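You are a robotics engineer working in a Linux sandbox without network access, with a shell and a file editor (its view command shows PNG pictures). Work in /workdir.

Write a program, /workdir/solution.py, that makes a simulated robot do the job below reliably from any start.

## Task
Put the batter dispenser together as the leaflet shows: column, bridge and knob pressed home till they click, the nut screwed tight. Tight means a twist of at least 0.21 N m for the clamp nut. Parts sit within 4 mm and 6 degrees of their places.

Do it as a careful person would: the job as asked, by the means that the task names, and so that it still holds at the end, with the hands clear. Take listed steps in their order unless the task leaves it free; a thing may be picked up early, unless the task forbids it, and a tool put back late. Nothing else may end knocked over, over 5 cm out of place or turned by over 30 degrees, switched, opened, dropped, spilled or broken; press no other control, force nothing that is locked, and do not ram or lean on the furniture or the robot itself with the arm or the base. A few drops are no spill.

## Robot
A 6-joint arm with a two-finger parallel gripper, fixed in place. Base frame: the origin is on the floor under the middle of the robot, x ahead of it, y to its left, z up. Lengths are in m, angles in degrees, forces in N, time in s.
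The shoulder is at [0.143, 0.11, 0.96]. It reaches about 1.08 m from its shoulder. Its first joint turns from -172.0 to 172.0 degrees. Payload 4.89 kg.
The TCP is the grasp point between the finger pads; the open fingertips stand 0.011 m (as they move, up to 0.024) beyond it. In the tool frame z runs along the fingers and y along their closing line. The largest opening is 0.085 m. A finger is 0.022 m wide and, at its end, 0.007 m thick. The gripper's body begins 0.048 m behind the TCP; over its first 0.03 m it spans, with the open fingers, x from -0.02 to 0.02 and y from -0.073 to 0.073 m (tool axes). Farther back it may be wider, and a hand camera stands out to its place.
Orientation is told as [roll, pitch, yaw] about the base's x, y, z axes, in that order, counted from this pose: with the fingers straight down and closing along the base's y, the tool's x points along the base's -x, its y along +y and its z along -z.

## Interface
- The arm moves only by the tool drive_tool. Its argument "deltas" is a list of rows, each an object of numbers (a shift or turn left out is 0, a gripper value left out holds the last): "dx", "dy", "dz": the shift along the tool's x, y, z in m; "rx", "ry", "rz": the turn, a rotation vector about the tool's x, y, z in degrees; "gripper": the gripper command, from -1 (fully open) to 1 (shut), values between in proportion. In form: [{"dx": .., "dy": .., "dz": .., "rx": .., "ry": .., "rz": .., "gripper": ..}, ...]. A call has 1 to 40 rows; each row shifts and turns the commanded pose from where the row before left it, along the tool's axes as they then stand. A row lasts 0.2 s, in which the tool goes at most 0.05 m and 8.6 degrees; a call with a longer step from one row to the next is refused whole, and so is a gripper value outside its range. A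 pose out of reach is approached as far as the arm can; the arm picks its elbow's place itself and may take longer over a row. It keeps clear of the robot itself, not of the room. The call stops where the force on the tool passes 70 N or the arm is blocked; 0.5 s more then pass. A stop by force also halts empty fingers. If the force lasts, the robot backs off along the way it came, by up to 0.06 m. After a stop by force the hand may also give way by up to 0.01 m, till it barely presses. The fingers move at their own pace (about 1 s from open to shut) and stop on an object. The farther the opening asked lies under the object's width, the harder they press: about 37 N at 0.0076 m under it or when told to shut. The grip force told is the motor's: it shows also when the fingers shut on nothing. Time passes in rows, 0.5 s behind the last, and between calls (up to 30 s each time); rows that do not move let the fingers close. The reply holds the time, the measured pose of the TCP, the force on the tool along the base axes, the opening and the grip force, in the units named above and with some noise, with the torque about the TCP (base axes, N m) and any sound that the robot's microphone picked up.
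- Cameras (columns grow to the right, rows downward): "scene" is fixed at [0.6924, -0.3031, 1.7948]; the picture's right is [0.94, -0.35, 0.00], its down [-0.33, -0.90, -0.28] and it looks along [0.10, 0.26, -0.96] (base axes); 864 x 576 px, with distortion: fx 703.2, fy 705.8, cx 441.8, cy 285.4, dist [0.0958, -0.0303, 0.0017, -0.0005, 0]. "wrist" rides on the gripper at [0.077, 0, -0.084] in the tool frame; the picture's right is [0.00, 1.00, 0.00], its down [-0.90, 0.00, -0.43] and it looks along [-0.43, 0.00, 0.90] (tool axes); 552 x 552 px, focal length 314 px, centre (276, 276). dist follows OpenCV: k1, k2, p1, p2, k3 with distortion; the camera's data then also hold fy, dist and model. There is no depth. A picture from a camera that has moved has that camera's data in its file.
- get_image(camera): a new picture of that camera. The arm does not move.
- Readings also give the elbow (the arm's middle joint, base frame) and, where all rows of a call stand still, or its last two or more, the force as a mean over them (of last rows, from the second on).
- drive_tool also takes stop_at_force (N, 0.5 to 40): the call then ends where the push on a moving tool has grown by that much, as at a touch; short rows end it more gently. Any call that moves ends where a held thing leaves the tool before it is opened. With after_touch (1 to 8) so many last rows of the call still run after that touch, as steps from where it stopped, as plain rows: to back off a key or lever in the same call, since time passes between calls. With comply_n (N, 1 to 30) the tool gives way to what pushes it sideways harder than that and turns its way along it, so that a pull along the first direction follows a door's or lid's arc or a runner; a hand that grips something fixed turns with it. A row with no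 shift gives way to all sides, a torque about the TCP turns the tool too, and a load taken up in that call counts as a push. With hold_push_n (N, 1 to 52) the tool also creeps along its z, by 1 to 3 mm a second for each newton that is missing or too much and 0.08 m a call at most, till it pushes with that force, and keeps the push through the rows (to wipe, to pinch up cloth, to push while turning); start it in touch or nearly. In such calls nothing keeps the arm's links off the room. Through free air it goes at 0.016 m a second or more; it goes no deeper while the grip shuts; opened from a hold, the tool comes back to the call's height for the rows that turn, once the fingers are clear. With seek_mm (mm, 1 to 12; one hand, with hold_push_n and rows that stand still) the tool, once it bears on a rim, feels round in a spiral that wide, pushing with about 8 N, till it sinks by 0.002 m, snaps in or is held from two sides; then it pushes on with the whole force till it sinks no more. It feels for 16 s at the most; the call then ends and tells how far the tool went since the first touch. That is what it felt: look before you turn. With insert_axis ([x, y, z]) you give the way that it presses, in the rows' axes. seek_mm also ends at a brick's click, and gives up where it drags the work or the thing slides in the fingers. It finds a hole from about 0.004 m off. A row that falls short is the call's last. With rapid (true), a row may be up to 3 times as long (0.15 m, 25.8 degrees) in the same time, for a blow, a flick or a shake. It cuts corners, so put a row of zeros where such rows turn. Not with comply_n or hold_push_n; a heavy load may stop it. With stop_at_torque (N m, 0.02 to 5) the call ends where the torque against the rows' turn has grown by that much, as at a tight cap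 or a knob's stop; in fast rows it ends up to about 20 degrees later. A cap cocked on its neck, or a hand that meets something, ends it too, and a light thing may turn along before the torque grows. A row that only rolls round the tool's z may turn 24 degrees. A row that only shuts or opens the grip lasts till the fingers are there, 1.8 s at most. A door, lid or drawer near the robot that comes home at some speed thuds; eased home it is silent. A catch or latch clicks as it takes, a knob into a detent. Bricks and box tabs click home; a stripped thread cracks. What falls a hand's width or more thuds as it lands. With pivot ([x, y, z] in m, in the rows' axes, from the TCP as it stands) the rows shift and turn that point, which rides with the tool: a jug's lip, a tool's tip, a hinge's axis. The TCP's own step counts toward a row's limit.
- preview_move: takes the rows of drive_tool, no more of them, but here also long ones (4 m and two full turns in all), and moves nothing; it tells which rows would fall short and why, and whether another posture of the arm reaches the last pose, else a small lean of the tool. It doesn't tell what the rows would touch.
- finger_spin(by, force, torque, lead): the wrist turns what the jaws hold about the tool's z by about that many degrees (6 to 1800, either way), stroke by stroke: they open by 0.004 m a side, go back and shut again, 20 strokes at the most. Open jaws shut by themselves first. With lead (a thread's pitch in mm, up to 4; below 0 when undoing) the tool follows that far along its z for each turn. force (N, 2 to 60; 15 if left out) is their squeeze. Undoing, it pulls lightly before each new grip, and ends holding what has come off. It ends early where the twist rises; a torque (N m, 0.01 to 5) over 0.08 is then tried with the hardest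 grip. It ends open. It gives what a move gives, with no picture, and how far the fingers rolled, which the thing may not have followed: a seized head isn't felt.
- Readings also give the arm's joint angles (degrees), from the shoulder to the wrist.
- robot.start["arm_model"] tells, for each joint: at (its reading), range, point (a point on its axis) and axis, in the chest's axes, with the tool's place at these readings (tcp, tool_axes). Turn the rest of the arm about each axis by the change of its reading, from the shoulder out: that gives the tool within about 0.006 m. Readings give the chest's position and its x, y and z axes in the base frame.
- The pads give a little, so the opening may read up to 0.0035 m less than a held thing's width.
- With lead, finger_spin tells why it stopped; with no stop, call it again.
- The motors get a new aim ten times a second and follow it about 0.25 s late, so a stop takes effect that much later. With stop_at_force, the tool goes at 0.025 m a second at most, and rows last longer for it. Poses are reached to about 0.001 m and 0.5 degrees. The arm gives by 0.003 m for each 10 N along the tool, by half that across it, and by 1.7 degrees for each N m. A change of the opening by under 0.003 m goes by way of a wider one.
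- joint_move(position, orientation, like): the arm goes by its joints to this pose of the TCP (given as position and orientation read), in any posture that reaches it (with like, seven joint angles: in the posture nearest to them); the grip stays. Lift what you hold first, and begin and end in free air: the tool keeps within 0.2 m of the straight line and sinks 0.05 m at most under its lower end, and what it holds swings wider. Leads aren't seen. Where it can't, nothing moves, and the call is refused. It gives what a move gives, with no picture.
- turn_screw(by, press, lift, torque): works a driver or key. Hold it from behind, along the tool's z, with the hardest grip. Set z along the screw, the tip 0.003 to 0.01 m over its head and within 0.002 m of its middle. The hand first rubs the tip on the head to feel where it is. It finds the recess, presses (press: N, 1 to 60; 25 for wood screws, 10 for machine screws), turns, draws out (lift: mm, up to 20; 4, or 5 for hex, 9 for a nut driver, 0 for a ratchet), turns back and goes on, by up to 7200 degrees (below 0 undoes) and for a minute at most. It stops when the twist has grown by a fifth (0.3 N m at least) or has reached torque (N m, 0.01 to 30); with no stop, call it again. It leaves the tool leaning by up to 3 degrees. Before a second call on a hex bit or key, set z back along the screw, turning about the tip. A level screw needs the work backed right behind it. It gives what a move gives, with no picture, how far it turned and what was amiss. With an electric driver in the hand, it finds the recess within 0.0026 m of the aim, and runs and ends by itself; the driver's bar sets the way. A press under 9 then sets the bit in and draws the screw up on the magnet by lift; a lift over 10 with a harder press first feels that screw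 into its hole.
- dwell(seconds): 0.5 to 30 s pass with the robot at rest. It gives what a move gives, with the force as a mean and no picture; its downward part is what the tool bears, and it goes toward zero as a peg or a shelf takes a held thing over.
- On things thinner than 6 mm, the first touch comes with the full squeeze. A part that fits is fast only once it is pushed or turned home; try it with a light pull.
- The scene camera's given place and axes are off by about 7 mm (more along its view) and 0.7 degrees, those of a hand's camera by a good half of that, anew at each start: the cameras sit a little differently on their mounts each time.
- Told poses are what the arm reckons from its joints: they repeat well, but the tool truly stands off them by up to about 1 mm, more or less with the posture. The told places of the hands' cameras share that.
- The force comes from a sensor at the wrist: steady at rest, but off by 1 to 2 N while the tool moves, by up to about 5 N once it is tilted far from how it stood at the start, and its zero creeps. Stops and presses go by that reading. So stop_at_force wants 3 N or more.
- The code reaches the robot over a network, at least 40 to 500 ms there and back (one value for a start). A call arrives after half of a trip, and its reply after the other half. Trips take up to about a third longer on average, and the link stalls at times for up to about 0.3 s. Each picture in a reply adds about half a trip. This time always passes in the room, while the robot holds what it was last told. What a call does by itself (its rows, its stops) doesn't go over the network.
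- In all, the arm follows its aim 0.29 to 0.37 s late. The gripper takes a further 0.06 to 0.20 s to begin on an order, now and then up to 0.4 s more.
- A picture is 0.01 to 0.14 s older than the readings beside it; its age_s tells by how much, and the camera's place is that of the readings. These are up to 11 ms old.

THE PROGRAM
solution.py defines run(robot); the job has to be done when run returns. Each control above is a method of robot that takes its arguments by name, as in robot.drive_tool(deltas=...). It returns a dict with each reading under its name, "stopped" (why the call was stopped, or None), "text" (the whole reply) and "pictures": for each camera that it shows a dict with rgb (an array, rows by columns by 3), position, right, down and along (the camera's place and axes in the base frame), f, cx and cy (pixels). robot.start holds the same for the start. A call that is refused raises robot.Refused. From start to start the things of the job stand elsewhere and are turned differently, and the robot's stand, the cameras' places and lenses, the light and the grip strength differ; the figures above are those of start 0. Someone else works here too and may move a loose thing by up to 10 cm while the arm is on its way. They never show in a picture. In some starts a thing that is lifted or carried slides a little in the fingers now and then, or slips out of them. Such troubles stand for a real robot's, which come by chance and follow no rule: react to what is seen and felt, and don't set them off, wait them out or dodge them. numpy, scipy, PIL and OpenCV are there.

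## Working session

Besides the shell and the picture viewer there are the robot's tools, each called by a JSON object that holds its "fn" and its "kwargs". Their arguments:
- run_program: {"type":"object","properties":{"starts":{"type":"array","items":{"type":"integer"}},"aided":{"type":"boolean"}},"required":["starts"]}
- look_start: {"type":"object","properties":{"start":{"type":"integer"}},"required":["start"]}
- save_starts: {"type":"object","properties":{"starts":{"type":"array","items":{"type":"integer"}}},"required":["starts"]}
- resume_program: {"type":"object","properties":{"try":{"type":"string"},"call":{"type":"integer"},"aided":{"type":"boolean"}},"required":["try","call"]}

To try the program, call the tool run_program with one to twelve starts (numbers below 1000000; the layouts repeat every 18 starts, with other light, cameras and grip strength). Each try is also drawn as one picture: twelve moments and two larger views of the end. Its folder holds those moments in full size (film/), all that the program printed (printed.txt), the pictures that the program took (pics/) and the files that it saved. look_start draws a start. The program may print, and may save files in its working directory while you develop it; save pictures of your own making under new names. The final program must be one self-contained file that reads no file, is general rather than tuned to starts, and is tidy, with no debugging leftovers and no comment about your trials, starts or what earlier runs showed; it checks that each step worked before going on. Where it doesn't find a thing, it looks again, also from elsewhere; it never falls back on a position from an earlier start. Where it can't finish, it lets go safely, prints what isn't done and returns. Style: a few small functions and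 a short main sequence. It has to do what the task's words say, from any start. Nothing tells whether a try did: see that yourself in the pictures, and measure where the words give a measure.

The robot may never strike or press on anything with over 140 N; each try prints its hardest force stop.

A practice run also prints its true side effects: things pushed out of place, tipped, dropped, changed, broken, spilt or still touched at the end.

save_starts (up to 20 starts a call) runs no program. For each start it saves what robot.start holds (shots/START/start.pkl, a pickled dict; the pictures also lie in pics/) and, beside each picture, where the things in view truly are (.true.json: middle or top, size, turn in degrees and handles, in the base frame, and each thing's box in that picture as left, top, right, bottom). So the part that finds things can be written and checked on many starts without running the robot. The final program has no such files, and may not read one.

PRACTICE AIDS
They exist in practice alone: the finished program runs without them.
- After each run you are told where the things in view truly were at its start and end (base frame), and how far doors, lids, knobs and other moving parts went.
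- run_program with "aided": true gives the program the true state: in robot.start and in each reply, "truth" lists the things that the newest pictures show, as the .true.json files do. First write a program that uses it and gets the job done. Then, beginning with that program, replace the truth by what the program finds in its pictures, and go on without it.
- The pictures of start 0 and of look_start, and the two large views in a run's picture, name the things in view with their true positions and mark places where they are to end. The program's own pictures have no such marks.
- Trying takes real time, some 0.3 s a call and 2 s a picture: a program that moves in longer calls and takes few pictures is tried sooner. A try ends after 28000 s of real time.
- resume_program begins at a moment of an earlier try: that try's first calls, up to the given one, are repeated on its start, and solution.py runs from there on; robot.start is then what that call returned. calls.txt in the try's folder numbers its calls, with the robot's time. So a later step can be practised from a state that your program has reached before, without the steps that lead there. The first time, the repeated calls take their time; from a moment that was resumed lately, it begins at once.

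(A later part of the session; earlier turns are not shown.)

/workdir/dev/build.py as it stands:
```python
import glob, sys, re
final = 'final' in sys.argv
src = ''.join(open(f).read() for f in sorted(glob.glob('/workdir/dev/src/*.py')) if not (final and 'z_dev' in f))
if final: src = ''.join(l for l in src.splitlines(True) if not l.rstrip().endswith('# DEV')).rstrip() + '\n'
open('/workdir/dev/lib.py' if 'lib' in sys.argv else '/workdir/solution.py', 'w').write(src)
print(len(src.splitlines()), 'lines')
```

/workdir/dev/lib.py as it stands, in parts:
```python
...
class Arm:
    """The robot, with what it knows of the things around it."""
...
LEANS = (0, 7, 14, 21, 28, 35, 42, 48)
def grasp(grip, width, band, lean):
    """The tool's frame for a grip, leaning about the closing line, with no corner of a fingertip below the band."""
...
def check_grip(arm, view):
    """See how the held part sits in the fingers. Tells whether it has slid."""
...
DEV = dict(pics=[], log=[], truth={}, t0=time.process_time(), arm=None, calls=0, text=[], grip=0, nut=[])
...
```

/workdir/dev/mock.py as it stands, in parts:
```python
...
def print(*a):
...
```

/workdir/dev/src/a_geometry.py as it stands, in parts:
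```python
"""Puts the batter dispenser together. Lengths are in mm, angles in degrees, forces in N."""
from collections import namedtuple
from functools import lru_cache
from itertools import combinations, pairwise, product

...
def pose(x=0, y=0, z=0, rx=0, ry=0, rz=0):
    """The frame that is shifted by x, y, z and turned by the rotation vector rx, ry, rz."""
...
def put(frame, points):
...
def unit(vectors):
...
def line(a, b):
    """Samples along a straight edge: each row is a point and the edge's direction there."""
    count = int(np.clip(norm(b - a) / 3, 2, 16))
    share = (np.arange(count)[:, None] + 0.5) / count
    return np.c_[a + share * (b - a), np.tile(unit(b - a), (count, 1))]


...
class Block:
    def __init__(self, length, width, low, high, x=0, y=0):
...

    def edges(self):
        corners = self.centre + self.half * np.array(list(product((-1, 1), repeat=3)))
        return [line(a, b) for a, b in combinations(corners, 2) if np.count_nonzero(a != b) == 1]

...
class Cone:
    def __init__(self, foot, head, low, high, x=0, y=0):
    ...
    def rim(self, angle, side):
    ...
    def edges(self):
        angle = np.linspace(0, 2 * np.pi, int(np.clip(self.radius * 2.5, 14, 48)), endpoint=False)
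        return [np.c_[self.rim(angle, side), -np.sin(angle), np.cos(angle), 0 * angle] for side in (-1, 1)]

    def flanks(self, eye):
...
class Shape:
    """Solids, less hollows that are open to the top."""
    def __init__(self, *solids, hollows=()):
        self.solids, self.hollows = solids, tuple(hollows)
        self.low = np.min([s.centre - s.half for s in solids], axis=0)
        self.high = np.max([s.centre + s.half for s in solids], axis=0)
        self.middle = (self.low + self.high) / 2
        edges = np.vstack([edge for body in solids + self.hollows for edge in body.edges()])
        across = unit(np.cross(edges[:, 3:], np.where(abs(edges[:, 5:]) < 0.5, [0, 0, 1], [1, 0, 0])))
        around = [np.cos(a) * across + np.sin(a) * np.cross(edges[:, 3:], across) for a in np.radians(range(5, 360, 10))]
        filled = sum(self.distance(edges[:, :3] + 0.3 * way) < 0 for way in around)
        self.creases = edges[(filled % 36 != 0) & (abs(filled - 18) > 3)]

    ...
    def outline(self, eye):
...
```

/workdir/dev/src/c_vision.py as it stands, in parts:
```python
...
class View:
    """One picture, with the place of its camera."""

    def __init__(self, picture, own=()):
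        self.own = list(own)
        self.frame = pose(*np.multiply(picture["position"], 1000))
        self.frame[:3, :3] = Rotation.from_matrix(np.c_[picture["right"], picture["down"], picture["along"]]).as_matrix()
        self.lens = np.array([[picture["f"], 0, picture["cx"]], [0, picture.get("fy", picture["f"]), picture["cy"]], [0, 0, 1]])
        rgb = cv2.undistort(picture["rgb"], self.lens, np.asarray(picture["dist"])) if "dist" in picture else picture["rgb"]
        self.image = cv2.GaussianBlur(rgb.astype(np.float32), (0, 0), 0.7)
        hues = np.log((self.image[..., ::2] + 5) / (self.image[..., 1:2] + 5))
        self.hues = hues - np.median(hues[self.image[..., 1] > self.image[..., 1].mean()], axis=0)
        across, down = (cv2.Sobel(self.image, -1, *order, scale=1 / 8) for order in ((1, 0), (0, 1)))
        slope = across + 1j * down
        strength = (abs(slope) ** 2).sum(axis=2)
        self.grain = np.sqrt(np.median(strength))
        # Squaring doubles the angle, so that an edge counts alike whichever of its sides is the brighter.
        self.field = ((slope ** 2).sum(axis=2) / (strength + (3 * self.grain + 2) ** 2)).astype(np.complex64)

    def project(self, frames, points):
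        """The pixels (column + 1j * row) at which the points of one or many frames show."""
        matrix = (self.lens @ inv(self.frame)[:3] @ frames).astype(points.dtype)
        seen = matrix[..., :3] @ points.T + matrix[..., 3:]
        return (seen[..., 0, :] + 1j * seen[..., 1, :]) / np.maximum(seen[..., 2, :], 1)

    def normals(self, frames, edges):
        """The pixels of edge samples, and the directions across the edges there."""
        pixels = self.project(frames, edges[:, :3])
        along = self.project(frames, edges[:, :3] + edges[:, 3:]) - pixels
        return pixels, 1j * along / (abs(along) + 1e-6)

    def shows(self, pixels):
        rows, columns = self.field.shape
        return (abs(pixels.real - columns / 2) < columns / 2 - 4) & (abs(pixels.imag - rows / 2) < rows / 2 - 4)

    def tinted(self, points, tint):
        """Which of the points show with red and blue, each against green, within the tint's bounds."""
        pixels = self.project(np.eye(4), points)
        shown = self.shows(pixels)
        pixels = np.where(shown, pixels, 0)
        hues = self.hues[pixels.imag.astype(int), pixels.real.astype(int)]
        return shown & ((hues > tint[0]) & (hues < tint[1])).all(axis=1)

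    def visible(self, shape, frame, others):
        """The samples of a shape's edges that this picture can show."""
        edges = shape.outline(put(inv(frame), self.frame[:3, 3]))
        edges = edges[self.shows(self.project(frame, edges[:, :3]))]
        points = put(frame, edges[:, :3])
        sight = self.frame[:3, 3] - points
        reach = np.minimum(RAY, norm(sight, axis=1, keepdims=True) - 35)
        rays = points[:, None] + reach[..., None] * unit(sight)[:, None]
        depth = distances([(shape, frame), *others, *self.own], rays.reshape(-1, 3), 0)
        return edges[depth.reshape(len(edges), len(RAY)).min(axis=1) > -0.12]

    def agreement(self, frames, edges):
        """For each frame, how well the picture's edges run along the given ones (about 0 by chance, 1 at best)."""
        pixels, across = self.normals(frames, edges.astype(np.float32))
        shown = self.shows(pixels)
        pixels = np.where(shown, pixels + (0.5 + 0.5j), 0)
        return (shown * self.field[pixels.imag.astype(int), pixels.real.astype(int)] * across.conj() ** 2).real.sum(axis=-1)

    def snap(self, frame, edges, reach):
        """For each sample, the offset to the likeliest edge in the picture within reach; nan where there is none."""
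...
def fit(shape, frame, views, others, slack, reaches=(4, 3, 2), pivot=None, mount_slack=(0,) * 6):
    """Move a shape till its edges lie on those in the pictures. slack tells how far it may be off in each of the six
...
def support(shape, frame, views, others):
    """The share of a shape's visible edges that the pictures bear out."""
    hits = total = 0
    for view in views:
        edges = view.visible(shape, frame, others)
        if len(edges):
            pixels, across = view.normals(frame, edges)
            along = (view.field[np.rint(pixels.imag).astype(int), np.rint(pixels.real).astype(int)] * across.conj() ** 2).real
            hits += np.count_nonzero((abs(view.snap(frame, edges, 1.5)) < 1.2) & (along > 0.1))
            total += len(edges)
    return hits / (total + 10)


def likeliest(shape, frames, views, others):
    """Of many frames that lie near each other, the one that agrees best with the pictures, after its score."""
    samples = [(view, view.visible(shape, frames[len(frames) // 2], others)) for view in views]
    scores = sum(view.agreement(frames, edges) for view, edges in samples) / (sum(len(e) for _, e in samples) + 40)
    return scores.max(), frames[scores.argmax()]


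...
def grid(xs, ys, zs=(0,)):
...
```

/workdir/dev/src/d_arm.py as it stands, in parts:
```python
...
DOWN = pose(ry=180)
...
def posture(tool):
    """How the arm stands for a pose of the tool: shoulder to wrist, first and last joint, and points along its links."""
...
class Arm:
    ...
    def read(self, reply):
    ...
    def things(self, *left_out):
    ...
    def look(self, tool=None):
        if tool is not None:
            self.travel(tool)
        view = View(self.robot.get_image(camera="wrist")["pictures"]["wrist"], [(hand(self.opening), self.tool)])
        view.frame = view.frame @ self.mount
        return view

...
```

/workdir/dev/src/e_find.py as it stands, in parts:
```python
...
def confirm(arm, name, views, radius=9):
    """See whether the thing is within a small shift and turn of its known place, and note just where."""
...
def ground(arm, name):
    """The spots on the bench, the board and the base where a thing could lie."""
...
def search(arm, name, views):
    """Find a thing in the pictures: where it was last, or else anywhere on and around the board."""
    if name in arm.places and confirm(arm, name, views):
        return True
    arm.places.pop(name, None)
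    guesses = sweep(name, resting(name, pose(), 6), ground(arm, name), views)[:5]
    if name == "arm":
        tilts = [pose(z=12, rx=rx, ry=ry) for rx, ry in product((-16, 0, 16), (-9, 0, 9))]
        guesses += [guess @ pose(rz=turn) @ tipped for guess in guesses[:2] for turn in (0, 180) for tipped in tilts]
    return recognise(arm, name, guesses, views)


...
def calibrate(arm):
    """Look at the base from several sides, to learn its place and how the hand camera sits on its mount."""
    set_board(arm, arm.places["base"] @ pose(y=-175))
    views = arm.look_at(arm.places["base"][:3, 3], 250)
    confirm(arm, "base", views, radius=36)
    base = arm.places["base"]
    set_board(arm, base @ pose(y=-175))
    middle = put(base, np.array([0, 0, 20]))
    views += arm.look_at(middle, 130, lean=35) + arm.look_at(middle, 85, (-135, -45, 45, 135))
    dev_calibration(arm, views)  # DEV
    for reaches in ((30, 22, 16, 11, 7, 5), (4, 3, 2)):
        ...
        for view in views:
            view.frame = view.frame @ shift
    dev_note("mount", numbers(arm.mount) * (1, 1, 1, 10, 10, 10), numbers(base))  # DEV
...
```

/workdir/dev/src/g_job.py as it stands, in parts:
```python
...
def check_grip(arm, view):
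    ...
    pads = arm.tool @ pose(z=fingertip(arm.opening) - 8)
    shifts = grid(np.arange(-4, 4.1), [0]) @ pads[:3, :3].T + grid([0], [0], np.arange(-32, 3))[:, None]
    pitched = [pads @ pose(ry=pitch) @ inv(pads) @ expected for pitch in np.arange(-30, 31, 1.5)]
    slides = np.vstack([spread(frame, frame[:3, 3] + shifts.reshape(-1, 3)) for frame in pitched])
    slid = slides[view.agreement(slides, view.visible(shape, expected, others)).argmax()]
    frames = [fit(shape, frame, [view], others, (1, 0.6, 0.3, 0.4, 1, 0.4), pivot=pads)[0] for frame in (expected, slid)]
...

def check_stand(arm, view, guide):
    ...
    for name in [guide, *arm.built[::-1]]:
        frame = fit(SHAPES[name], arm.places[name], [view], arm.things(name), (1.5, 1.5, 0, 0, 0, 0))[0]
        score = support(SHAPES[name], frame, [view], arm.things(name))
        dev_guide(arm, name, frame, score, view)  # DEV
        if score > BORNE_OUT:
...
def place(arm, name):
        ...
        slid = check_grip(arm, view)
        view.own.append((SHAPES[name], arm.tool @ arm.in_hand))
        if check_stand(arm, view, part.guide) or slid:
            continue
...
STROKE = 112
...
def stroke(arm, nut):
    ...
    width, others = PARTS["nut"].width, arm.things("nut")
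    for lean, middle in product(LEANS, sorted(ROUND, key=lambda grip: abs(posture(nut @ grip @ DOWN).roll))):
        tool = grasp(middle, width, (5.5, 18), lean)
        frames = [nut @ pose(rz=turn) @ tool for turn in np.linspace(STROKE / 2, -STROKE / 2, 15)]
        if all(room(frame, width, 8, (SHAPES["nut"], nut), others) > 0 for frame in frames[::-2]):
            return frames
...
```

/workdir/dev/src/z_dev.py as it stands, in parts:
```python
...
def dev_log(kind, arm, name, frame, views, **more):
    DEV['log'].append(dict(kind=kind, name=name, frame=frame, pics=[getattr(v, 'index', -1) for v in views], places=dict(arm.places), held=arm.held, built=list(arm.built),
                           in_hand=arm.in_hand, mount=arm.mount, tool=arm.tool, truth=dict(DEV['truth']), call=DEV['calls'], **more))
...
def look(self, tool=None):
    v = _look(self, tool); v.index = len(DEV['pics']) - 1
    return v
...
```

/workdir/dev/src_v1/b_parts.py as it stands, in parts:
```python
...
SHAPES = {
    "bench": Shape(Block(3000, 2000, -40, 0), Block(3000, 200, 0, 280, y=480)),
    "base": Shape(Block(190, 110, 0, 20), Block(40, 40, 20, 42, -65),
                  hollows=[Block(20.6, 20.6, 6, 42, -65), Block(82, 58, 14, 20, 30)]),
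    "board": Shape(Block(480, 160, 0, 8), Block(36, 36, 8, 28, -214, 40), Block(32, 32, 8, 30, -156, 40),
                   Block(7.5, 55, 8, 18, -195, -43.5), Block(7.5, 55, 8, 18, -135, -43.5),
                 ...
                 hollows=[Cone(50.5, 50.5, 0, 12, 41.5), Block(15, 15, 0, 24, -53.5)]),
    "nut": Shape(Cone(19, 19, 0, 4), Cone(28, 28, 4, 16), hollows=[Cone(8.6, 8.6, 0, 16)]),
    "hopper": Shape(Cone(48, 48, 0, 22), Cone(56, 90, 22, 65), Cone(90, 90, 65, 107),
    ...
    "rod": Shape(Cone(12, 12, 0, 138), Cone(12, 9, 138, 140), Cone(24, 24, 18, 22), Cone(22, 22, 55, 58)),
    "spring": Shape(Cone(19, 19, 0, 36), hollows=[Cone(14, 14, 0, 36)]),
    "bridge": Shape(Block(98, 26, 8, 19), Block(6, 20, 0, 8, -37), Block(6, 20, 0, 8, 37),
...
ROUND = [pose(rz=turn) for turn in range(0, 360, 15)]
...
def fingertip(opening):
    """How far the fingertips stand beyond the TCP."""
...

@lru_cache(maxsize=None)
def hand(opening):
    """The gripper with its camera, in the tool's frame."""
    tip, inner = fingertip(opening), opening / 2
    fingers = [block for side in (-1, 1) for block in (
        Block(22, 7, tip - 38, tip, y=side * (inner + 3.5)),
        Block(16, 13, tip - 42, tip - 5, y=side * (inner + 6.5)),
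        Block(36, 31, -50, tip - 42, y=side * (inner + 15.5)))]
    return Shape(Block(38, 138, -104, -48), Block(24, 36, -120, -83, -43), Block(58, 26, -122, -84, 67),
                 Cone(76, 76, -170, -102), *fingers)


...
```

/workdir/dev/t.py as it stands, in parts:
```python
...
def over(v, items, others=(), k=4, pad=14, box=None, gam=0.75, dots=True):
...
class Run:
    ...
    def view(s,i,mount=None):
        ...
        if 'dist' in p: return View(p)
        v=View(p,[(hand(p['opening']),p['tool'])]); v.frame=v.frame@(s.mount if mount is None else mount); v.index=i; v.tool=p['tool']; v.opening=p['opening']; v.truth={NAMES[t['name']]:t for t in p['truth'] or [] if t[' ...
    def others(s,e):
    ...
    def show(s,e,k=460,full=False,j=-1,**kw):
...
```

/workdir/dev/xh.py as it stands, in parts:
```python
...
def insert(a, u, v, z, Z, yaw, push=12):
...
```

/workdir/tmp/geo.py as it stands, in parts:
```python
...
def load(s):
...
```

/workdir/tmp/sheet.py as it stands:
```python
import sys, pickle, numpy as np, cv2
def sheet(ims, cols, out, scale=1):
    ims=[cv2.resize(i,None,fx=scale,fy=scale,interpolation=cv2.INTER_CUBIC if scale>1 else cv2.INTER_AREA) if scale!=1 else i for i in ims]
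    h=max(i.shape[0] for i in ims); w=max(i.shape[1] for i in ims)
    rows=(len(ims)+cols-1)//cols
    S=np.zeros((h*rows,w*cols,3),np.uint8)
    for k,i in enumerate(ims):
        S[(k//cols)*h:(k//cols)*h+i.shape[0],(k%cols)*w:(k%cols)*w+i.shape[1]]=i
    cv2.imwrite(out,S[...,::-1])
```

View /workdir/tmp/a.png

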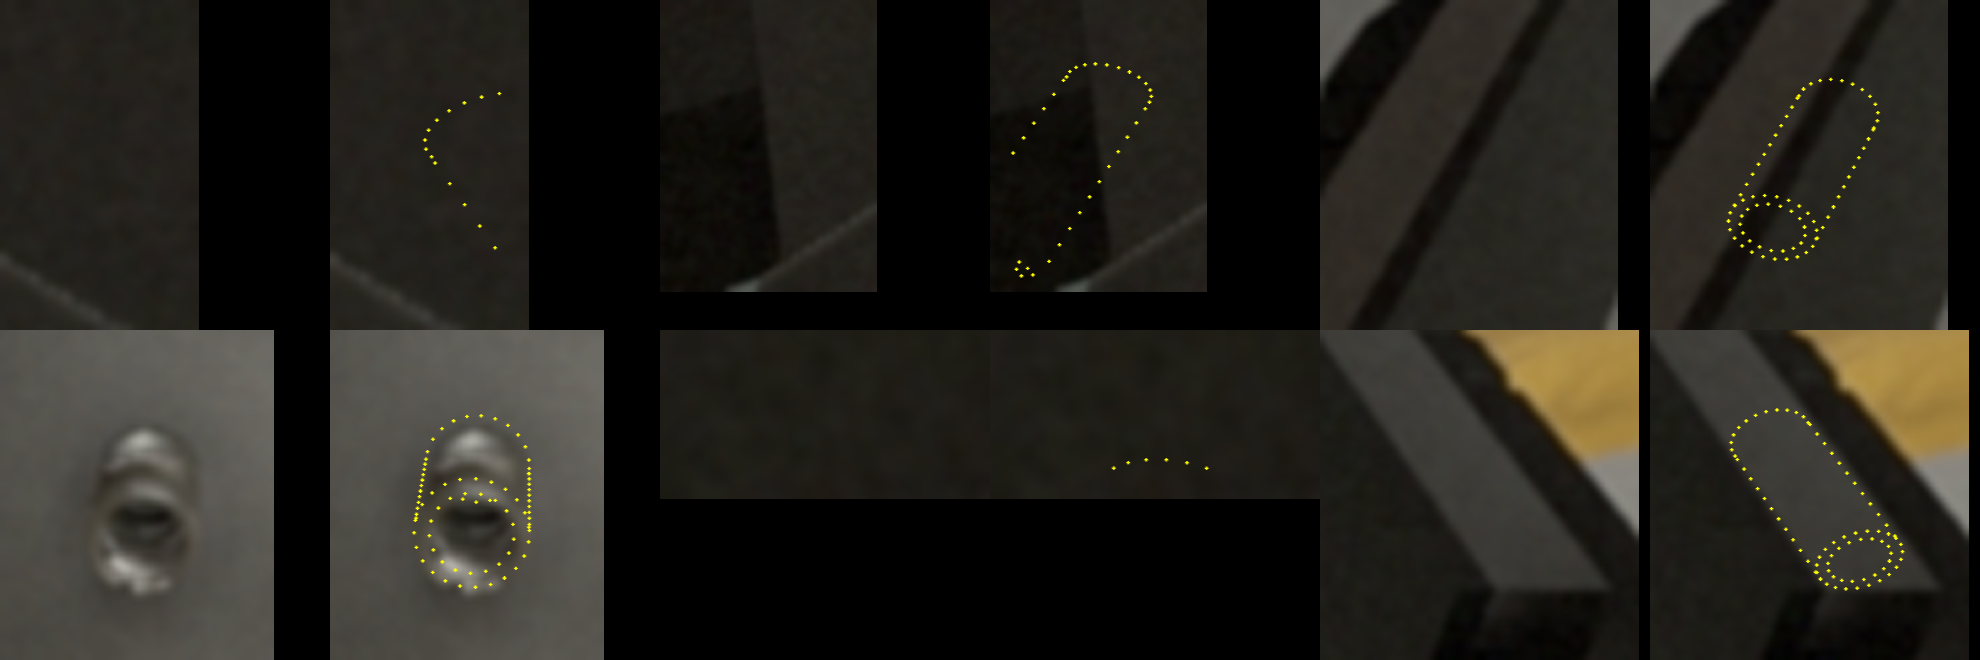

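```bash
cd /workdir; python - <<'E'
def sub(f,a,b):
    s=open(f).read(); assert s.count(a)==1,(f,a,s.count(a)); open(f,'w').write(s.replace(a,b))
f='dev/src/c_vision.py'
sub(f,'''    def __init__(self, picture, own=()):
        self.own = list(own)
''','''    def __init__(self, picture, tool=None, opening=None):
        self.tool, self.opening = tool, opening
''')
sub(f,'''.astype(np.complex64)

    def project(''','''.astype(np.complex64)
        self.shift(pose())

    def shift(self, correction):
        """Correct the camera's place, and mark the pixels that the fingers leave clear."""
        self.frame = self.frame @ correction
        clear = np.pad(np.ones(np.subtract(self.field.shape, 8), np.uint8), 4)
        for block in fingers(self.opening) if self.tool is not None else ():
            pixels = self.project(self.tool, block.corners())
            cv2.fillConvexPoly(clear, cv2.convexHull(np.c_[pixels.real, pixels.imag].astype(np.int32)), 0)
        self.clear = cv2.erode(clear, np.ones((5, 5))) > 0

    def project(''')
sub(f,'''    def shows(self, pixels):
        rows, columns = self.field.shape
        return (abs(pixels.real - columns / 2) < columns / 2 - 4) & (abs(pixels.imag - rows / 2) < rows / 2 - 4)
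''','''    def index(self, pixels):
        """The rows and columns of the pixels; those outside the picture fall on its border."""
        rows, columns = self.field.shape
        return np.clip(pixels.imag + 0.5, 0, rows - 1).astype(int), np.clip(pixels.real + 0.5, 0, columns - 1).astype(int)
''')
sub(f,'''        pixels = self.project(np.eye(4), points)
        shown = self.shows(pixels)
        pixels = np.where(shown, pixels, 0)
        hues = self.hues[pixels.imag.astype(int), pixels.real.astype(int)]
        return shown & ((hues > tint[0]) & (hues < tint[1])).all(axis=1)
''','''        at = self.index(self.project(np.eye(4), points))
        return self.clear[at] & ((self.hues[at] > tint[0]) & (self.hues[at] < tint[1])).all(axis=1)
''')
sub(f,"edges = edges[self.shows(self.project(frame, edges[:, :3]))]","edges = edges[self.clear[self.index(self.project(frame, edges[:, :3]))]]")
sub(f,"*others, *self.own]","*others]")
sub(f,'''        """For each frame, how well the picture's edges run along the given ones (about 0 by chance, 1 at best)."""
        pixels, across = self.normals(frames, edges.astype(np.float32))
        shown = self.shows(pixels)
        pixels = np.where(shown, pixels + (0.5 + 0.5j), 0)
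        return (shown * self.field[pixels.imag.astype(int), pixels.real.astype(int)] * across.conj() ** 2).real.sum(axis=-1)
''','''        """For each frame and sample, how well an edge in the picture runs along it (about 0 by chance, 1 at best)."""
        pixels, across = self.normals(frames, edges.astype(np.float32))
        at = self.index(pixels)
        return self.clear[at] * (self.field[at] * across.conj() ** 2).real
''')
sub(f,'''            pixels, across = view.normals(frame, edges)
            along = (view.field[np.rint(pixels.imag).astype(int), np.rint(pixels.real).astype(int)] * across.conj() ** 2).real
            hits += np.count_nonzero((abs(view.snap(frame, edges, 1.5)) < 1.2) & (along > 0.1))
''','''            hits += np.count_nonzero((abs(view.snap(frame, edges, 1.5)) < 1.2) & (view.agreement(frame, edges) > 0.1))
''')
sub(f,"scores = sum(view.agreement(frames, edges) for view, edges in samples)","scores = sum(view.agreement(frames, edges).sum(axis=1) for view, edges in samples)")
sub('dev/src/a_geometry.py','''    def edges(self):
        corners = self.centre + self.half * np.array(list(product((-1, 1), repeat=3)))
        return [line(a, b) for a, b in combinations(corners, 2) if''','''    def corners(self):
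        return self.centre + self.half * np.array(list(product((-1, 1), repeat=3)))

    def edges(self):
        return [line(a, b) for a, b in combinations(self.corners(), 2) if''')
sub('dev/src/b_parts.py','''@lru_cache(maxsize=None)
def hand(opening):
    """The gripper with its camera, in the tool's frame."""
    tip, inner = fingertip(opening), opening / 2
    fingers = [block for side in (-1, 1) for block in (
        Block(22, 7, tip - 38, tip, y=side * (inner + 3.5)),
        Block(16, 13, tip - 42, tip - 5, y=side * (inner + 6.5)),
        Block(36, 31, -50, tip - 42, y=side * (inner + 15.5)))]
    return Shape(Block(38, 138, -104, -48), Block(24, 36, -120, -83, -43), Block(58, 26, -122, -84, 67),
                 Cone(76, 76, -170, -102), *fingers)
''','''def fingers(opening):
    """The blocks of the fingers and their links, in the tool's frame."""
    tip, inner = fingertip(opening), opening / 2
    return [Block(38, 138, -104, -48)] + [block for side in (-1, 1) for block in (
        Block(22, 7, tip - 38, tip, y=side * (inner + 3.5)),
        Block(16, 13, tip - 42, tip - 5, y=side * (inner + 6.5)),
        Block(36, 31, -50, tip - 42, y=side * (inner + 15.5)))]


@lru_cache(maxsize=None)
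def hand(opening):
    """The whole gripper with its camera, in the tool's frame."""
    return Shape(Block(24, 36, -120, -83, -43), Block(58, 26, -122, -84, 67), Cone(76, 76, -170, -102), *fingers(opening))
''')
sub('dev/src/d_arm.py','''["wrist"], [(hand(self.opening), self.tool)])
        view.frame = view.frame @ self.mount
''','''["wrist"], self.tool, self.opening)
        view.shift(self.mount)
''')
sub('dev/src/e_find.py',"view.frame = view.frame @ shift","view.shift(shift)")
f='dev/src/g_job.py'
sub(f,"view.visible(shape, expected, others)).argmax()]","view.visible(shape, expected, others)).sum(axis=1).argmax()]")
sub(f,"        view.own.append((SHAPES[name], arm.tool @ arm.in_hand))\n","")
sub(f,'''        frame = fit(SHAPES[name], arm.places[name], [view], arm.things(name), (1.5, 1.5, 0, 0, 0, 0))[0]
        score = support(SHAPES[name], frame, [view], arm.things(name))
''','''        others = arm.things(name) + [(SHAPES[arm.held], arm.tool @ arm.in_hand)]
        frame = fit(SHAPES[name], arm.places[name], [view], others, (1.5, 1.5, 0, 0, 0, 0))[0]
        score = support(SHAPES[name], frame, [view], others)
''')
sub(f,'''    for lean, middle in product(LEANS, sorted(ROUND, key=lambda grip: abs(posture(nut @ grip @ DOWN).roll))):
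        tool = grasp(middle, width, (5.5, 18), lean)
        frames = [nut @ pose(rz=turn) @ tool for turn in np.linspace(STROKE / 2, -STROKE / 2, 15)]
''','''    middles = sorted(ROUND, key=lambda grip: abs(posture(nut @ grip @ DOWN).roll))
    for lean, middle, side in product(LEANS, middles, (1, -1)):
        tool = grasp(middle, width, (5.5, 18), side * lean)
        frames = [nut @ pose(rz=turn) @ tool for turn in np.linspace(STROKE / 2, -STROKE / 2, 15)]
''')
sub('dev/t.py',"View(p,[(hand(p['opening']),p['tool'])]); v.frame=v.frame@(s.mount if mount is None else mount); v.index=i;","View(p,p['tool'],p['opening']); v.shift(s.mount if mount is None else mount); v.number=i;")
sub('dev/src/z_dev.py',"getattr(v, 'index', -1)","getattr(v, 'number', -1)")
sub('dev/src/z_dev.py',"v.index = len","v.number = len")
E
python dev/build.py lib; cat > tmp/k1.py <<'E'
import sys; sys.path.insert(0,'/workdir/dev')
from t import *
r=Run('17_7'); ims=[]
for i in (6,10,11,17,21,27,43,47):
    v=r.view(i); im=(255*(v.image.clip(0,255)/255)**.55).astype(np.uint8); m=v.clear.astype(np.uint8); im[(m-cv2.erode(m,np.ones((3,3))))>0]=(255,255,0); ims.append(im[60:,30:-30].copy())
sheet(ims,4,'/workdir/tmp/a.png')
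E
python tmp/k1.py
```

```text
1102 lines
```

View /workdir/tmp/a.png

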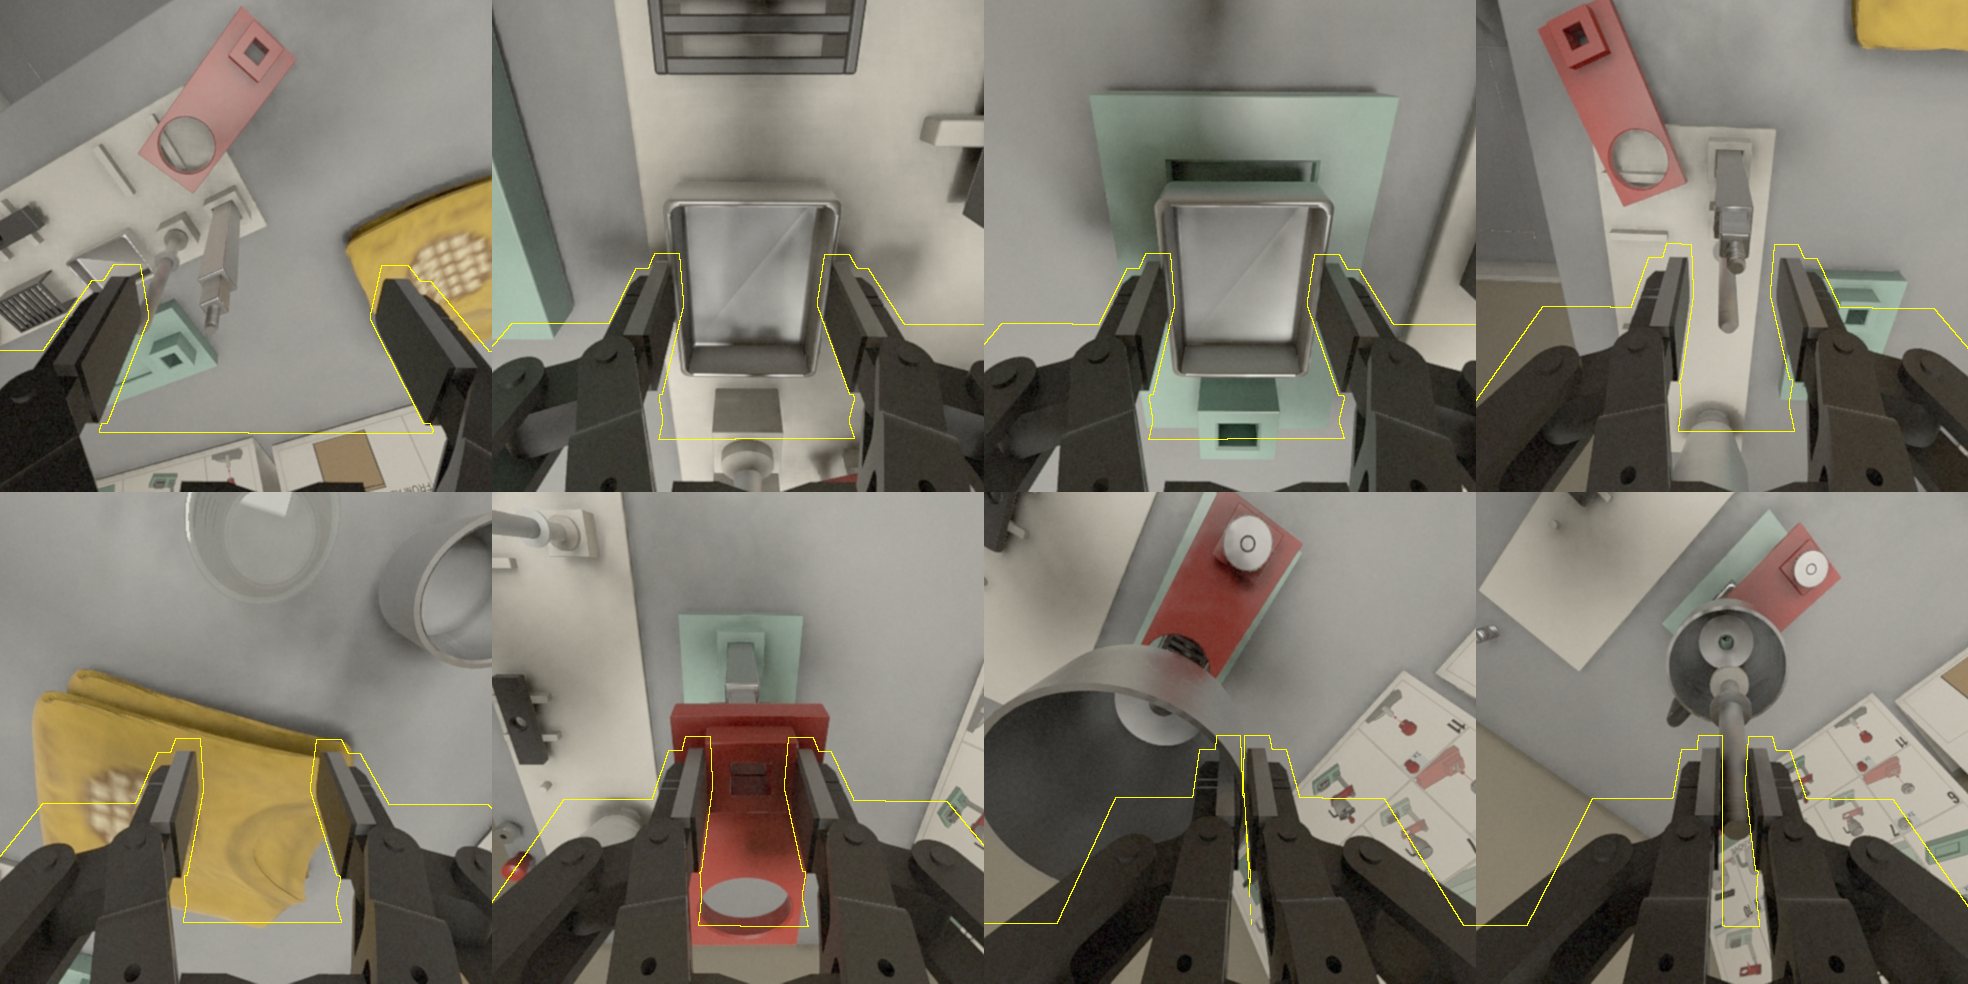

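```bash
cd /workdir; python - <<'E'
def sub(f,a,b):
    s=open(f).read(); assert s.count(a)==1,(f,a,s.count(a)); open(f,'w').write(s.replace(a,b))
sub('dev/src/b_parts.py',"        Block(36, 31, -50, tip - 42, y=side * (inner + 15.5)))]","        Block(36, 31, -50, tip - 42, y=side * (inner + 15.5)),\n        Block(16, 24, -50, -34, y=side * min(inner + 40, 60)))]")
E
python dev/build.py lib; export OMP_NUM_THREADS=1 OPENBLAS_NUM_THREADS=1; cat > tmp/g1.py <<'E'
# replay in-hand checks and confirms
import sys; sys.path.insert(0,'/workdir/dev')
from t import *
class R: pass
ro=R(); ro.start=pickle.load(open('shots/0/start.pkl','rb'))
for rn in sys.argv[1:]:
    r=Run(rn)
    for e in r.log:
        if e['kind']!='held': continue
        a=Arm(ro); a.places=dict(e['places']); a.held=e['held']; a.in_hand=e['in_hand']; a.tool=e['tool']; v=r.view(e['pics'][0]); a.opening=v.opening; DEV['truth']=e['truth']; DEV['text'].clear()
        check_grip(a,v); print(rn,DEV['text'][-1][11:])
E
python tmp/g1.py 17_5 17_7 17_10 16_5 | grep -v '^\[' | sed 's/  */ /g' & python tmp/s2.py 17_5 17_7 > tmp/o.txt; wait; cat tmp/o.txt
```

```text
1103 lines
17_5 held pan 0.62 0.46 [ 0.20 0.26 0.09 -0.19 0.24 -0.20] err [-1.59 1.34 0.30] tilt 0/0
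17_5 held grate 0.78 0.78 [-0.34 -0.07 -0.34 0.13 -0.14 -0.03] err [ 0.12 -0.07 -0.56] tilt 0/0
17_5 SLID column 0.38 0.54 [-1.28 0.69 21.93 -0.47 0.75 0.12] err [-0.59 1.30 -1.73] tilt 1/0
17_5 held arm 0.8 0.8 [-1.17 0.00 -0.22 0.11 -0.33 0.09] err [0.19 0.29 1.34] tilt 0/0
17_5 held nut 0.3 0.56 [-4.07 0.73 3.01 0.05 2.06 -0.02] err [ 2.90 1.08 -3.72] tilt 2/1
17_5 held hopper 0.53 0.55 [ 0.41 0.86 0.15 0.17 -0.24 0.04] err [-0.62 0.11 1.81] tilt 0/0
17_5 held rod 0.66 0.64 [-0.54 0.58 -0.19 0.32 0.84 -0.01] err [-0.48 -0.06 -0.01] tilt 1/0
17_5 held spring 0.44 0.5 [-0.29 0.79 0.01 0.10 0.01 -0.00] err [-0.64 -0.51 0.39] tilt 0/0
17_7 held pan 0.54 0.61 [-0.42 -0.33 0.25 -0.02 -1.02 -0.07] err [ 1.38 -0.21 1.03] tilt 1/0
17_7 held grate 0.68 0.68 [-0.12 -0.13 0.37 -0.05 0.22 0.03] err [ 0.99 -0.71 -0.27] tilt 1/0
17_7 held column 0.69 0.64 [-0.81 0.09 0.08 -0.05 0.20 0.04] err [ 1.58 -0.12 -0.19] tilt 0/0
17_7 held arm 0.79 0.79 [-0.05 0.10 0.15 0.36 -0.21 -0.09] err [ 1.60 -0.11 1.07] tilt 0/1
17_7 held nut 0.37 0.62 [-3.95 -0.30 4.89 -0.06 1.04 0.01] err [ 4.62 -0.31 -4.62] tilt 1/0
17_7 held hopper 0.44 0.49 [-0.77 0.26 0.17 -0.27 -0.11 -0.30] err [ 0.83 -0.28 1.76] tilt 0/0
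17_7 held rod 0.57 0.62 [ 1.12 -0.59 -0.00 -0.01 0.05 0.00] err [ 0.75 -0.09 1.90] tilt 0/0
17_7 held spring 0.4 0.62 [-2.08 0.20 -0.05 -0.36 -0.01 -0.00] err [ 2.17 -1.87 -2.15] tilt 0/1
17_7 held bridge 0.6 0.61 [-0.32 0.17 -0.25 -0.04 -0.90 0.15] err [ 0.96 -0.11 0.47] tilt 1/0
17_7 held knob 0.77 0.66 [ 0.05 -0.26 -0.27 -0.07 0.60 0.00] err [ 1.22 -0.16 0.50] tilt 1/1
17_10 held pan 0.48 0.47 [-0.26 0.37 -0.19 -0.12 -2.56 -0.51] err [-0.99 0.74 3.44] tilt 2/0
17_10 held grate 0.56 0.48 [0.01 0.19 0.37 0.07 0.68 0.25] err [-1.90 2.43 3.55] tilt 1/0
17_10 held column 0.5 0.5 [ 0.17 -0.10 0.15 -0.27 0.35 0.12] err [0.22 1.65 2.88] tilt 0/1
16_5 held pan 0.63 0.58 [-0.37 0.40 0.40 0.42 0.47 -0.31] err [-1.64 0.70 -0.82] tilt 1/0
16_5 held grate 0.67 0.33 [-0.92 -0.71 0.60 -0.04 0.05 -0.09] err [-0.69 0.13 -1.40] tilt 0/0
16_5 held column 0.68 0.61 [-0.54 0.67 0.01 -0.00 0.09 -0.13] err [-0.49 0.39 -0.31] tilt 0/0
16_5 held arm 0.53 0.78 [-0.63 0.97 4.35 0.48 -0.53 0.39] err [-0.03 0.40 -1.29] tilt 1/1
16_5 held nut 0.36 0.55 [-2.96 -0.33 1.26 0.00 2.31 0.01] err [ 1.42 -0.16 -2.89] tilt 2/1
17_5 16 bridge 0.69 [-1.86 -0.60  0.74] | column 0.71 [-1.07 -0.03 -0.02] | grate 0.79 [-1.09 -0.32  0.11] | hopper 0.64 [-1.20 -0.52  1.16] | pan 0.60 [-1.99  0.08 -0.25] | rod 0.61 [-1.88 -0.00  0.13] | arm 0.83 [-1.11 -0.27  0.05] | knob 0.70 [-1.44 -0.66 -0.01] | nut 0.79 [-2.31 -0.50 -0.03] | spring 0.68 [-1.30 -1.85 -0.03]
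17_7 9 bridge 0.71 [ 0.62 -0.34  0.75] | column 0.69 [ 0.81 -1.06  0.08] | grate 0.68 [ 0.04 -0.66  0.37] | hopper 0.61 [ 1.23 -0.75  0.67] | pan 0.66 [ 0.43 -0.09  0.33] | rod 0.57 [ 0.78 -1.05  0.40] | arm 0.93 [-0.35 -0.30  1.27] | knob 0.89 [ 0.94 -0.37  0.19] | nut 0.56 [ 0.90 -0.71  0.13] | spring 0.38 [-359.10  318.66    8.09]
```

```bash
cd /workdir; cat > tmp/h3.py <<'E'
import sys; sys.path.insert(0,'/workdir/dev')
from t import *
ims=[]
for rn,name,kinds in (('17_7','nut',None),('17_5','nut',None),('17_7','spring',None)):
    r=Run(rn); es=[e for e in r.log if e['name']==name and e['frame'] is not None and len(e['pics'])==1 and e.get('score',1)>.3][-4:]
    for e in es[:1]+es[2:]:
        v=r.view(e['pics'][0]); v.clear[:]=True; v.clear[:4]=v.clear[-4:]=False; v.clear[:,:4]=v.clear[:,-4:]=False
        for d in (0,1): ims.append(over(v,[(SHAPES[name],e['frame'])],k=330,pad=12,dots=d,gam=.6))
sheet(ims,6,'/workdir/tmp/a.png')
E
python tmp/h3.py
```

```text
(no output)
```

View /workdir/tmp/a.png

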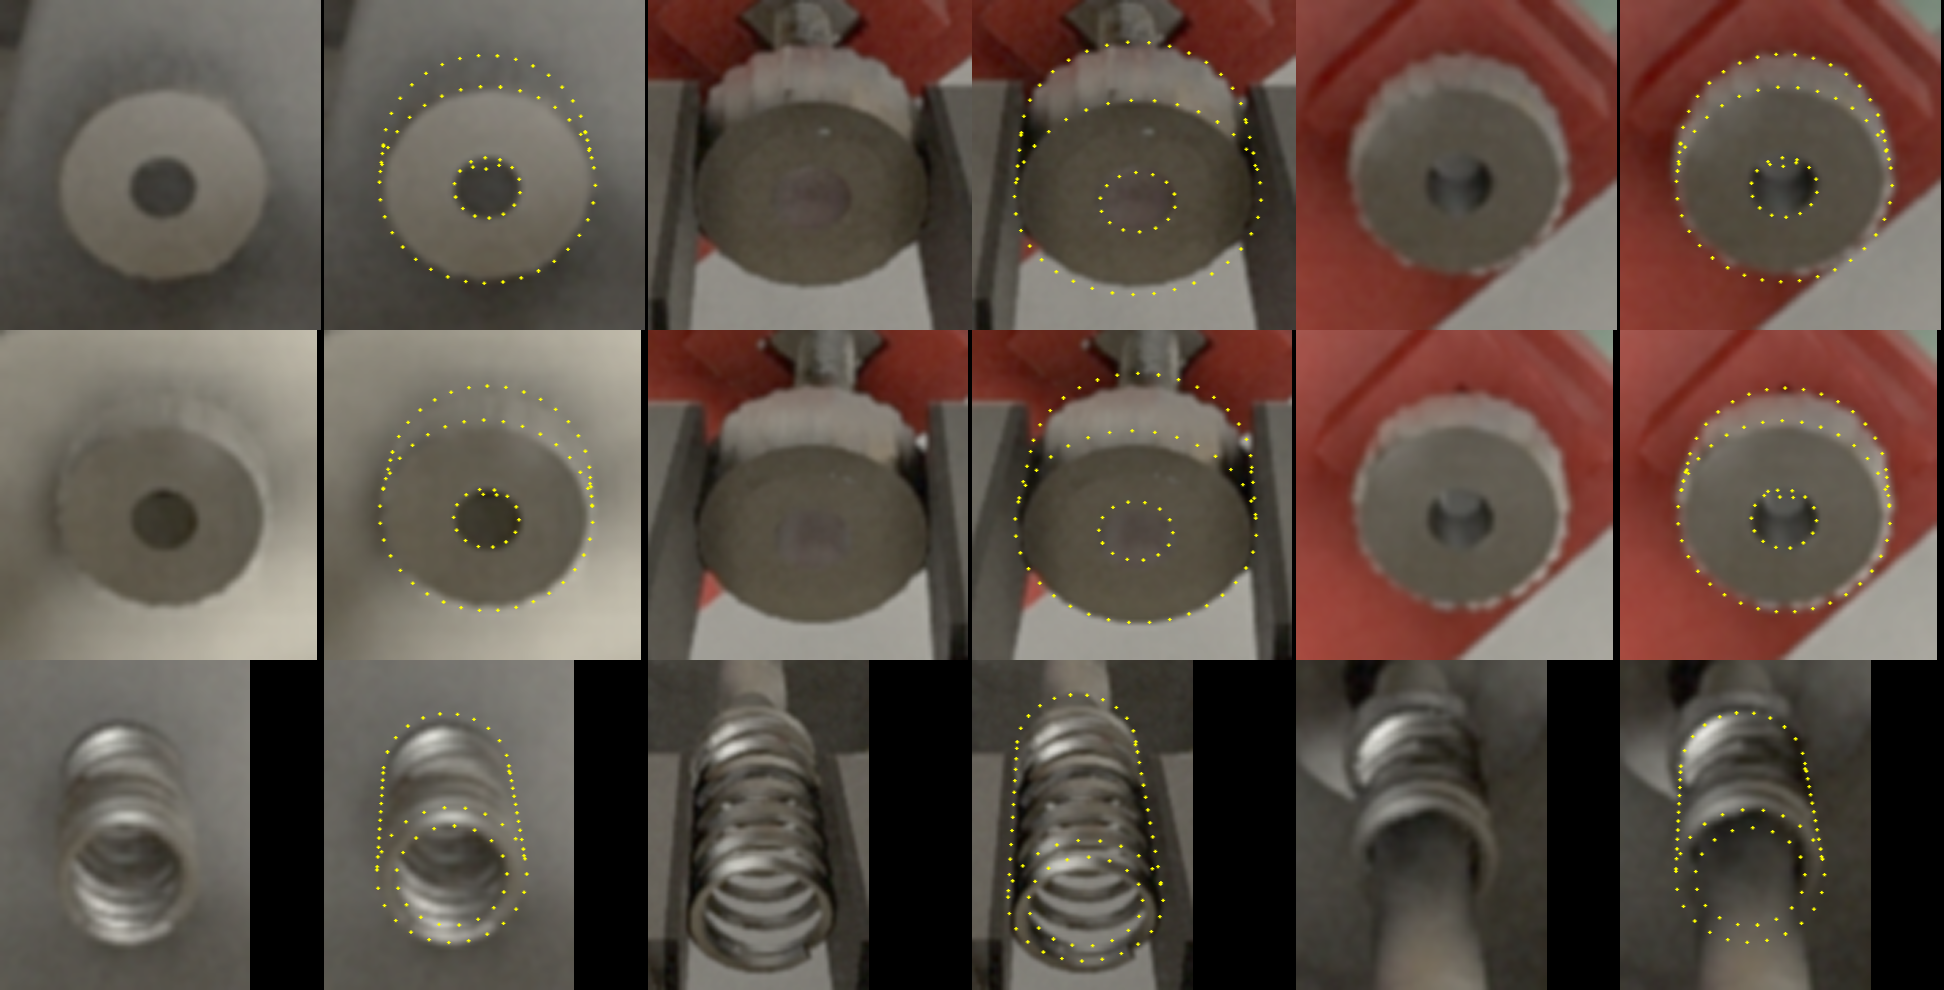

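```bash
cd /workdir; python - <<'E'
def sub(f,a,b):
    s=open(f).read(); assert s.count(a)==1,(f,a,s.count(a)); open(f,'w').write(s.replace(a,b))
f='dev/src/a_geometry.py'
sub(f,'''each row is a point and the edge's direction there."""''','''each row is a point and the way along the edge to the end of its share."""''')
sub(f,"np.tile(unit(b - a), (count, 1))","np.tile((b - a) / count / 2, (count, 1))")
sub(f,'''        angle = np.linspace(0, 2 * np.pi, int(np.clip(self.radius * 2.5, 14, 48)), endpoint=False)
        return [np.c_[self.rim(angle, side), -np.sin(angle), np.cos(angle), 0 * angle] for side in (-1, 1)]
''','''        angle, step = np.linspace(0, 2 * np.pi, int(np.clip(self.radius * 2.5, 14, 48)), endpoint=False, retstep=True)
        return [np.c_[self.rim(angle, side), (self.rim(angle + step, side) - self.rim(angle - step, side)) / 4] for side in (-1, 1)]
''')
sub(f,'''        across = unit(np.cross(edges[:, 3:], np.where(abs(edges[:, 5:]) < 0.5, [0, 0, 1], [1, 0, 0])))
        around = [np.cos(a) * across + np.sin(a) * np.cross(edges[:, 3:], across) for a in np.radians(range(5, 360, 10))]
''','''        along = unit(edges[:, 3:])
        across = unit(np.cross(along, np.where(abs(along[:, 2:]) < 0.5, [0, 0, 1], [1, 0, 0])))
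        around = [np.cos(a) * across + np.sin(a) * np.cross(along, across) for a in np.radians(range(5, 360, 10))]
''')
sub(f,"from collections import namedtuple\n","from collections import namedtuple\nfrom copy import copy\n")
sub('dev/src/b_parts.py','Cone(19, 19, 0, 4), Cone(28, 28, 4, 16), hollows=[Cone(8.6, 8.6, 0, 16)]','Cone(19, 19, 0, 4.5), Cone(27.6, 26.6, 4.5, 16), hollows=[Cone(8.4, 8.4, 0, 16)]')
sub('dev/src/b_parts.py','Cone(19, 19, 0, 36), hollows=[Cone(14, 14, 0, 36)]','Cone(18.4, 18.4, 0, 36), hollows=[Cone(14, 14, 0, 36)]')
f='dev/src/c_vision.py'
sub(f,'''    def project(self''','''    def without(self, things):
        """This view, less the edges that the things account for."""
        clear = self.clear.astype(np.uint8)
        for shape, frame in things:
            edges = self.visible(shape, frame, [])
            ends = np.stack([self.project(frame, edges[:, :3] + side * edges[:, 3:]) for side in (-1, 1)], axis=1)
            cv2.polylines(clear, np.rint(np.stack([ends.real, ends.imag], axis=2)).astype(np.int32), False, 0, 3)
        view = copy(self)
        view.clear = clear > 0
        return view

    def project(self''')
sub(f,'''    def visible(self, shape, frame, others):
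        """The samples of a shape's edges that this picture can show."""
        edges = shape.outline(put(inv(frame), self.frame[:3, 3]))
        edges = edges[self.clear[self.index(self.project(frame, edges[:, :3]))]]
''','''    def visible(self, shape, frame, others, anywhere=False):
        """The samples of a shape's edges that this picture can show; or, anywhere, all that face the camera."""
        edges = shape.outline(put(inv(frame), self.frame[:3, 3]))
        edges = edges[self.clear[self.index(self.project(frame, edges[:, :3]))] | anywhere]
''')
sub(f,'''        """For each frame and sample, how well an edge in the picture runs along it (about 0 by chance, 1 at best)."""
        pixels, across = self.normals(frames, edges.astype(np.float32))
        at = self.index(pixels)
        return self.clear[at] * (self.field[at] * across.conj() ** 2).real
''','''        """For each frame and sample, how well an edge in the picture runs along it: 1 at best, nan if it doesn't show."""
        pixels, across = self.normals(frames, edges.astype(np.float32))
        at = self.index(pixels)
        return np.where(self.clear[at], (self.field[at] * across.conj() ** 2).real, np.nan)
''')
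sub(f,'''    samples = [(view, view.visible(shape, frames[len(frames) // 2], others)) for view in views]
    scores = sum(view.agreement(frames, edges).sum(axis=1) for view, edges in samples) / (sum(len(e) for _, e in samples) + 40)
''','''    middles = (frames @ np.r_[shape.middle, 1])[:, :3]
    typical = frames[norm(middles - middles.mean(axis=0), axis=1).argmin()]
    showing = [view for view in views if view.clear[view.index(view.project(pose(), middles))].any()] or views[:1]
    marks = np.hstack([view.agreement(frames, view.visible(shape, typical, others, anywhere=True)) for view in showing])
    scores = np.nansum(marks, axis=1) / (np.isfinite(marks).sum(axis=1) + 40)
''')
f='dev/src/g_job.py'
sub(f,"slides[view.agreement(slides, view.visible(shape, expected, others)).sum(axis=1).argmax()]","slides[np.nansum(view.agreement(slides, view.visible(shape, expected, others)), axis=1).argmax()]")
sub(f,"grid(np.arange(-4, 4.1), [0])","grid(np.arange(-2, 2.1), [0])")
f='dev/src/e_find.py'
sub(f,'''    if name in arm.places and confirm(arm, name, views):
        return True
''','''    views = [view.without(arm.things(name, "bench")) for view in views]
    if name in arm.places and confirm(arm, name, views):
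        return True
''')
sub(f,"ground(arm, name), views)[:5]","ground(arm, name), views)[:8]")
E
python dev/build.py lib; export OMP_NUM_THREADS=1 OPENBLAS_NUM_THREADS=1; (python tmp/g1.py 17_5 17_7 16_5 | grep -E 'nut|spring|SLID' | sed 's/  */ /g';python tmp/s2.py 17_10) & python tmp/s2.py 17_5 17_7 > tmp/o.txt; wait; cat tmp/o.txt
```

```text
1120 lines
[0 #0 p-1] SLID column 0.38 0.54 [-1.28 0.69 21.93 -0.47 0.75 0.12] err [-0.59 1.30 -1.73] tilt 1/0
17_5 SLID column 0.38 0.54 [-1.28 0.69 21.93 -0.47 0.75 0.12] err [-0.59 1.30 -1.73] tilt 1/0
17_5 held nut 0.54 0.48 [-1.54 0.80 0.02 0.11 0.15 -0.00] err [ 0.47 1.14 -0.75] tilt 0/1
17_5 held spring 0.51 0.5 [-0.70 0.91 0.05 -0.11 -0.73 -0.00] err [-0.53 -0.04 0.36] tilt 1/0
17_7 held nut 0.59 0.56 [-0.18 -0.40 0.15 -0.04 0.50 0.00] err [ 0.88 -0.40 0.12] tilt 0/0
17_7 held spring 0.43 0.61 [-1.21 0.09 -1.12 -0.39 0.12 0.00] err [ 1.63 -1.16 -1.08] tilt 0/1
16_5 held nut 0.69 0.71 [-1.88 -0.02 -0.01 0.00 -0.00 -0.00] err [ 0.48 0.13 -1.62] tilt 0/1
17_10 21 bridge 0.74 [-0.31  2.01  4.05] | column 0.61 [0.51 1.36 3.62] | grate 0.58 [-2.24  2.09  4.14] | hopper 0.58 [-2.35  2.09  4.41] | pan 0.53 [-3.26  1.87  3.22] | rod 0.71 [-0.61  1.71  3.82] | arm 0.70 [-2.31  1.65  5.02] | knob 0.84 [-1.39  2.29  3.74] | nut 0.65 [-1.44  2.59  3.71] | spring 0.74 [-0.35  1.81  3.61]
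17_5 21 bridge 0.69 [-1.84 -0.60  0.70] | column 0.73 [-0.80 -0.10 -0.09] | grate 0.79 [-1.09 -0.31  0.13] | hopper 0.64 [-1.22 -0.52  1.16] | pan 0.60 [-1.97  0.07 -0.24] | rod 0.68 [-1.88  0.05  0.03] | arm 0.83 [-1.12 -0.26 -0.01] | knob 0.70 [-1.44 -0.66 -0.01] | nut 0.80 [-1.65 -0.20  0.01] | spring 0.64 [-1.10 -1.67 -0.06]
17_7 10 bridge 0.68 [ 0.57 -0.22  0.68] | column 0.74 [ 1.16 -0.93  0.03] | grate 0.66 [ 0.04 -0.66  0.34] | hopper 0.62 [ 1.05 -0.91  0.64] | pan 0.66 [ 0.44 -0.08  0.34] | rod 0.61 [ 0.80 -1.04  0.31] | arm 0.93 [-0.27 -0.17  1.28] | knob 0.89 [ 0.94 -0.36  0.19] | nut 0.67 [ 1.11 -0.06  0.19] | spring 0.60 [1.03 0.06 0.10]
```

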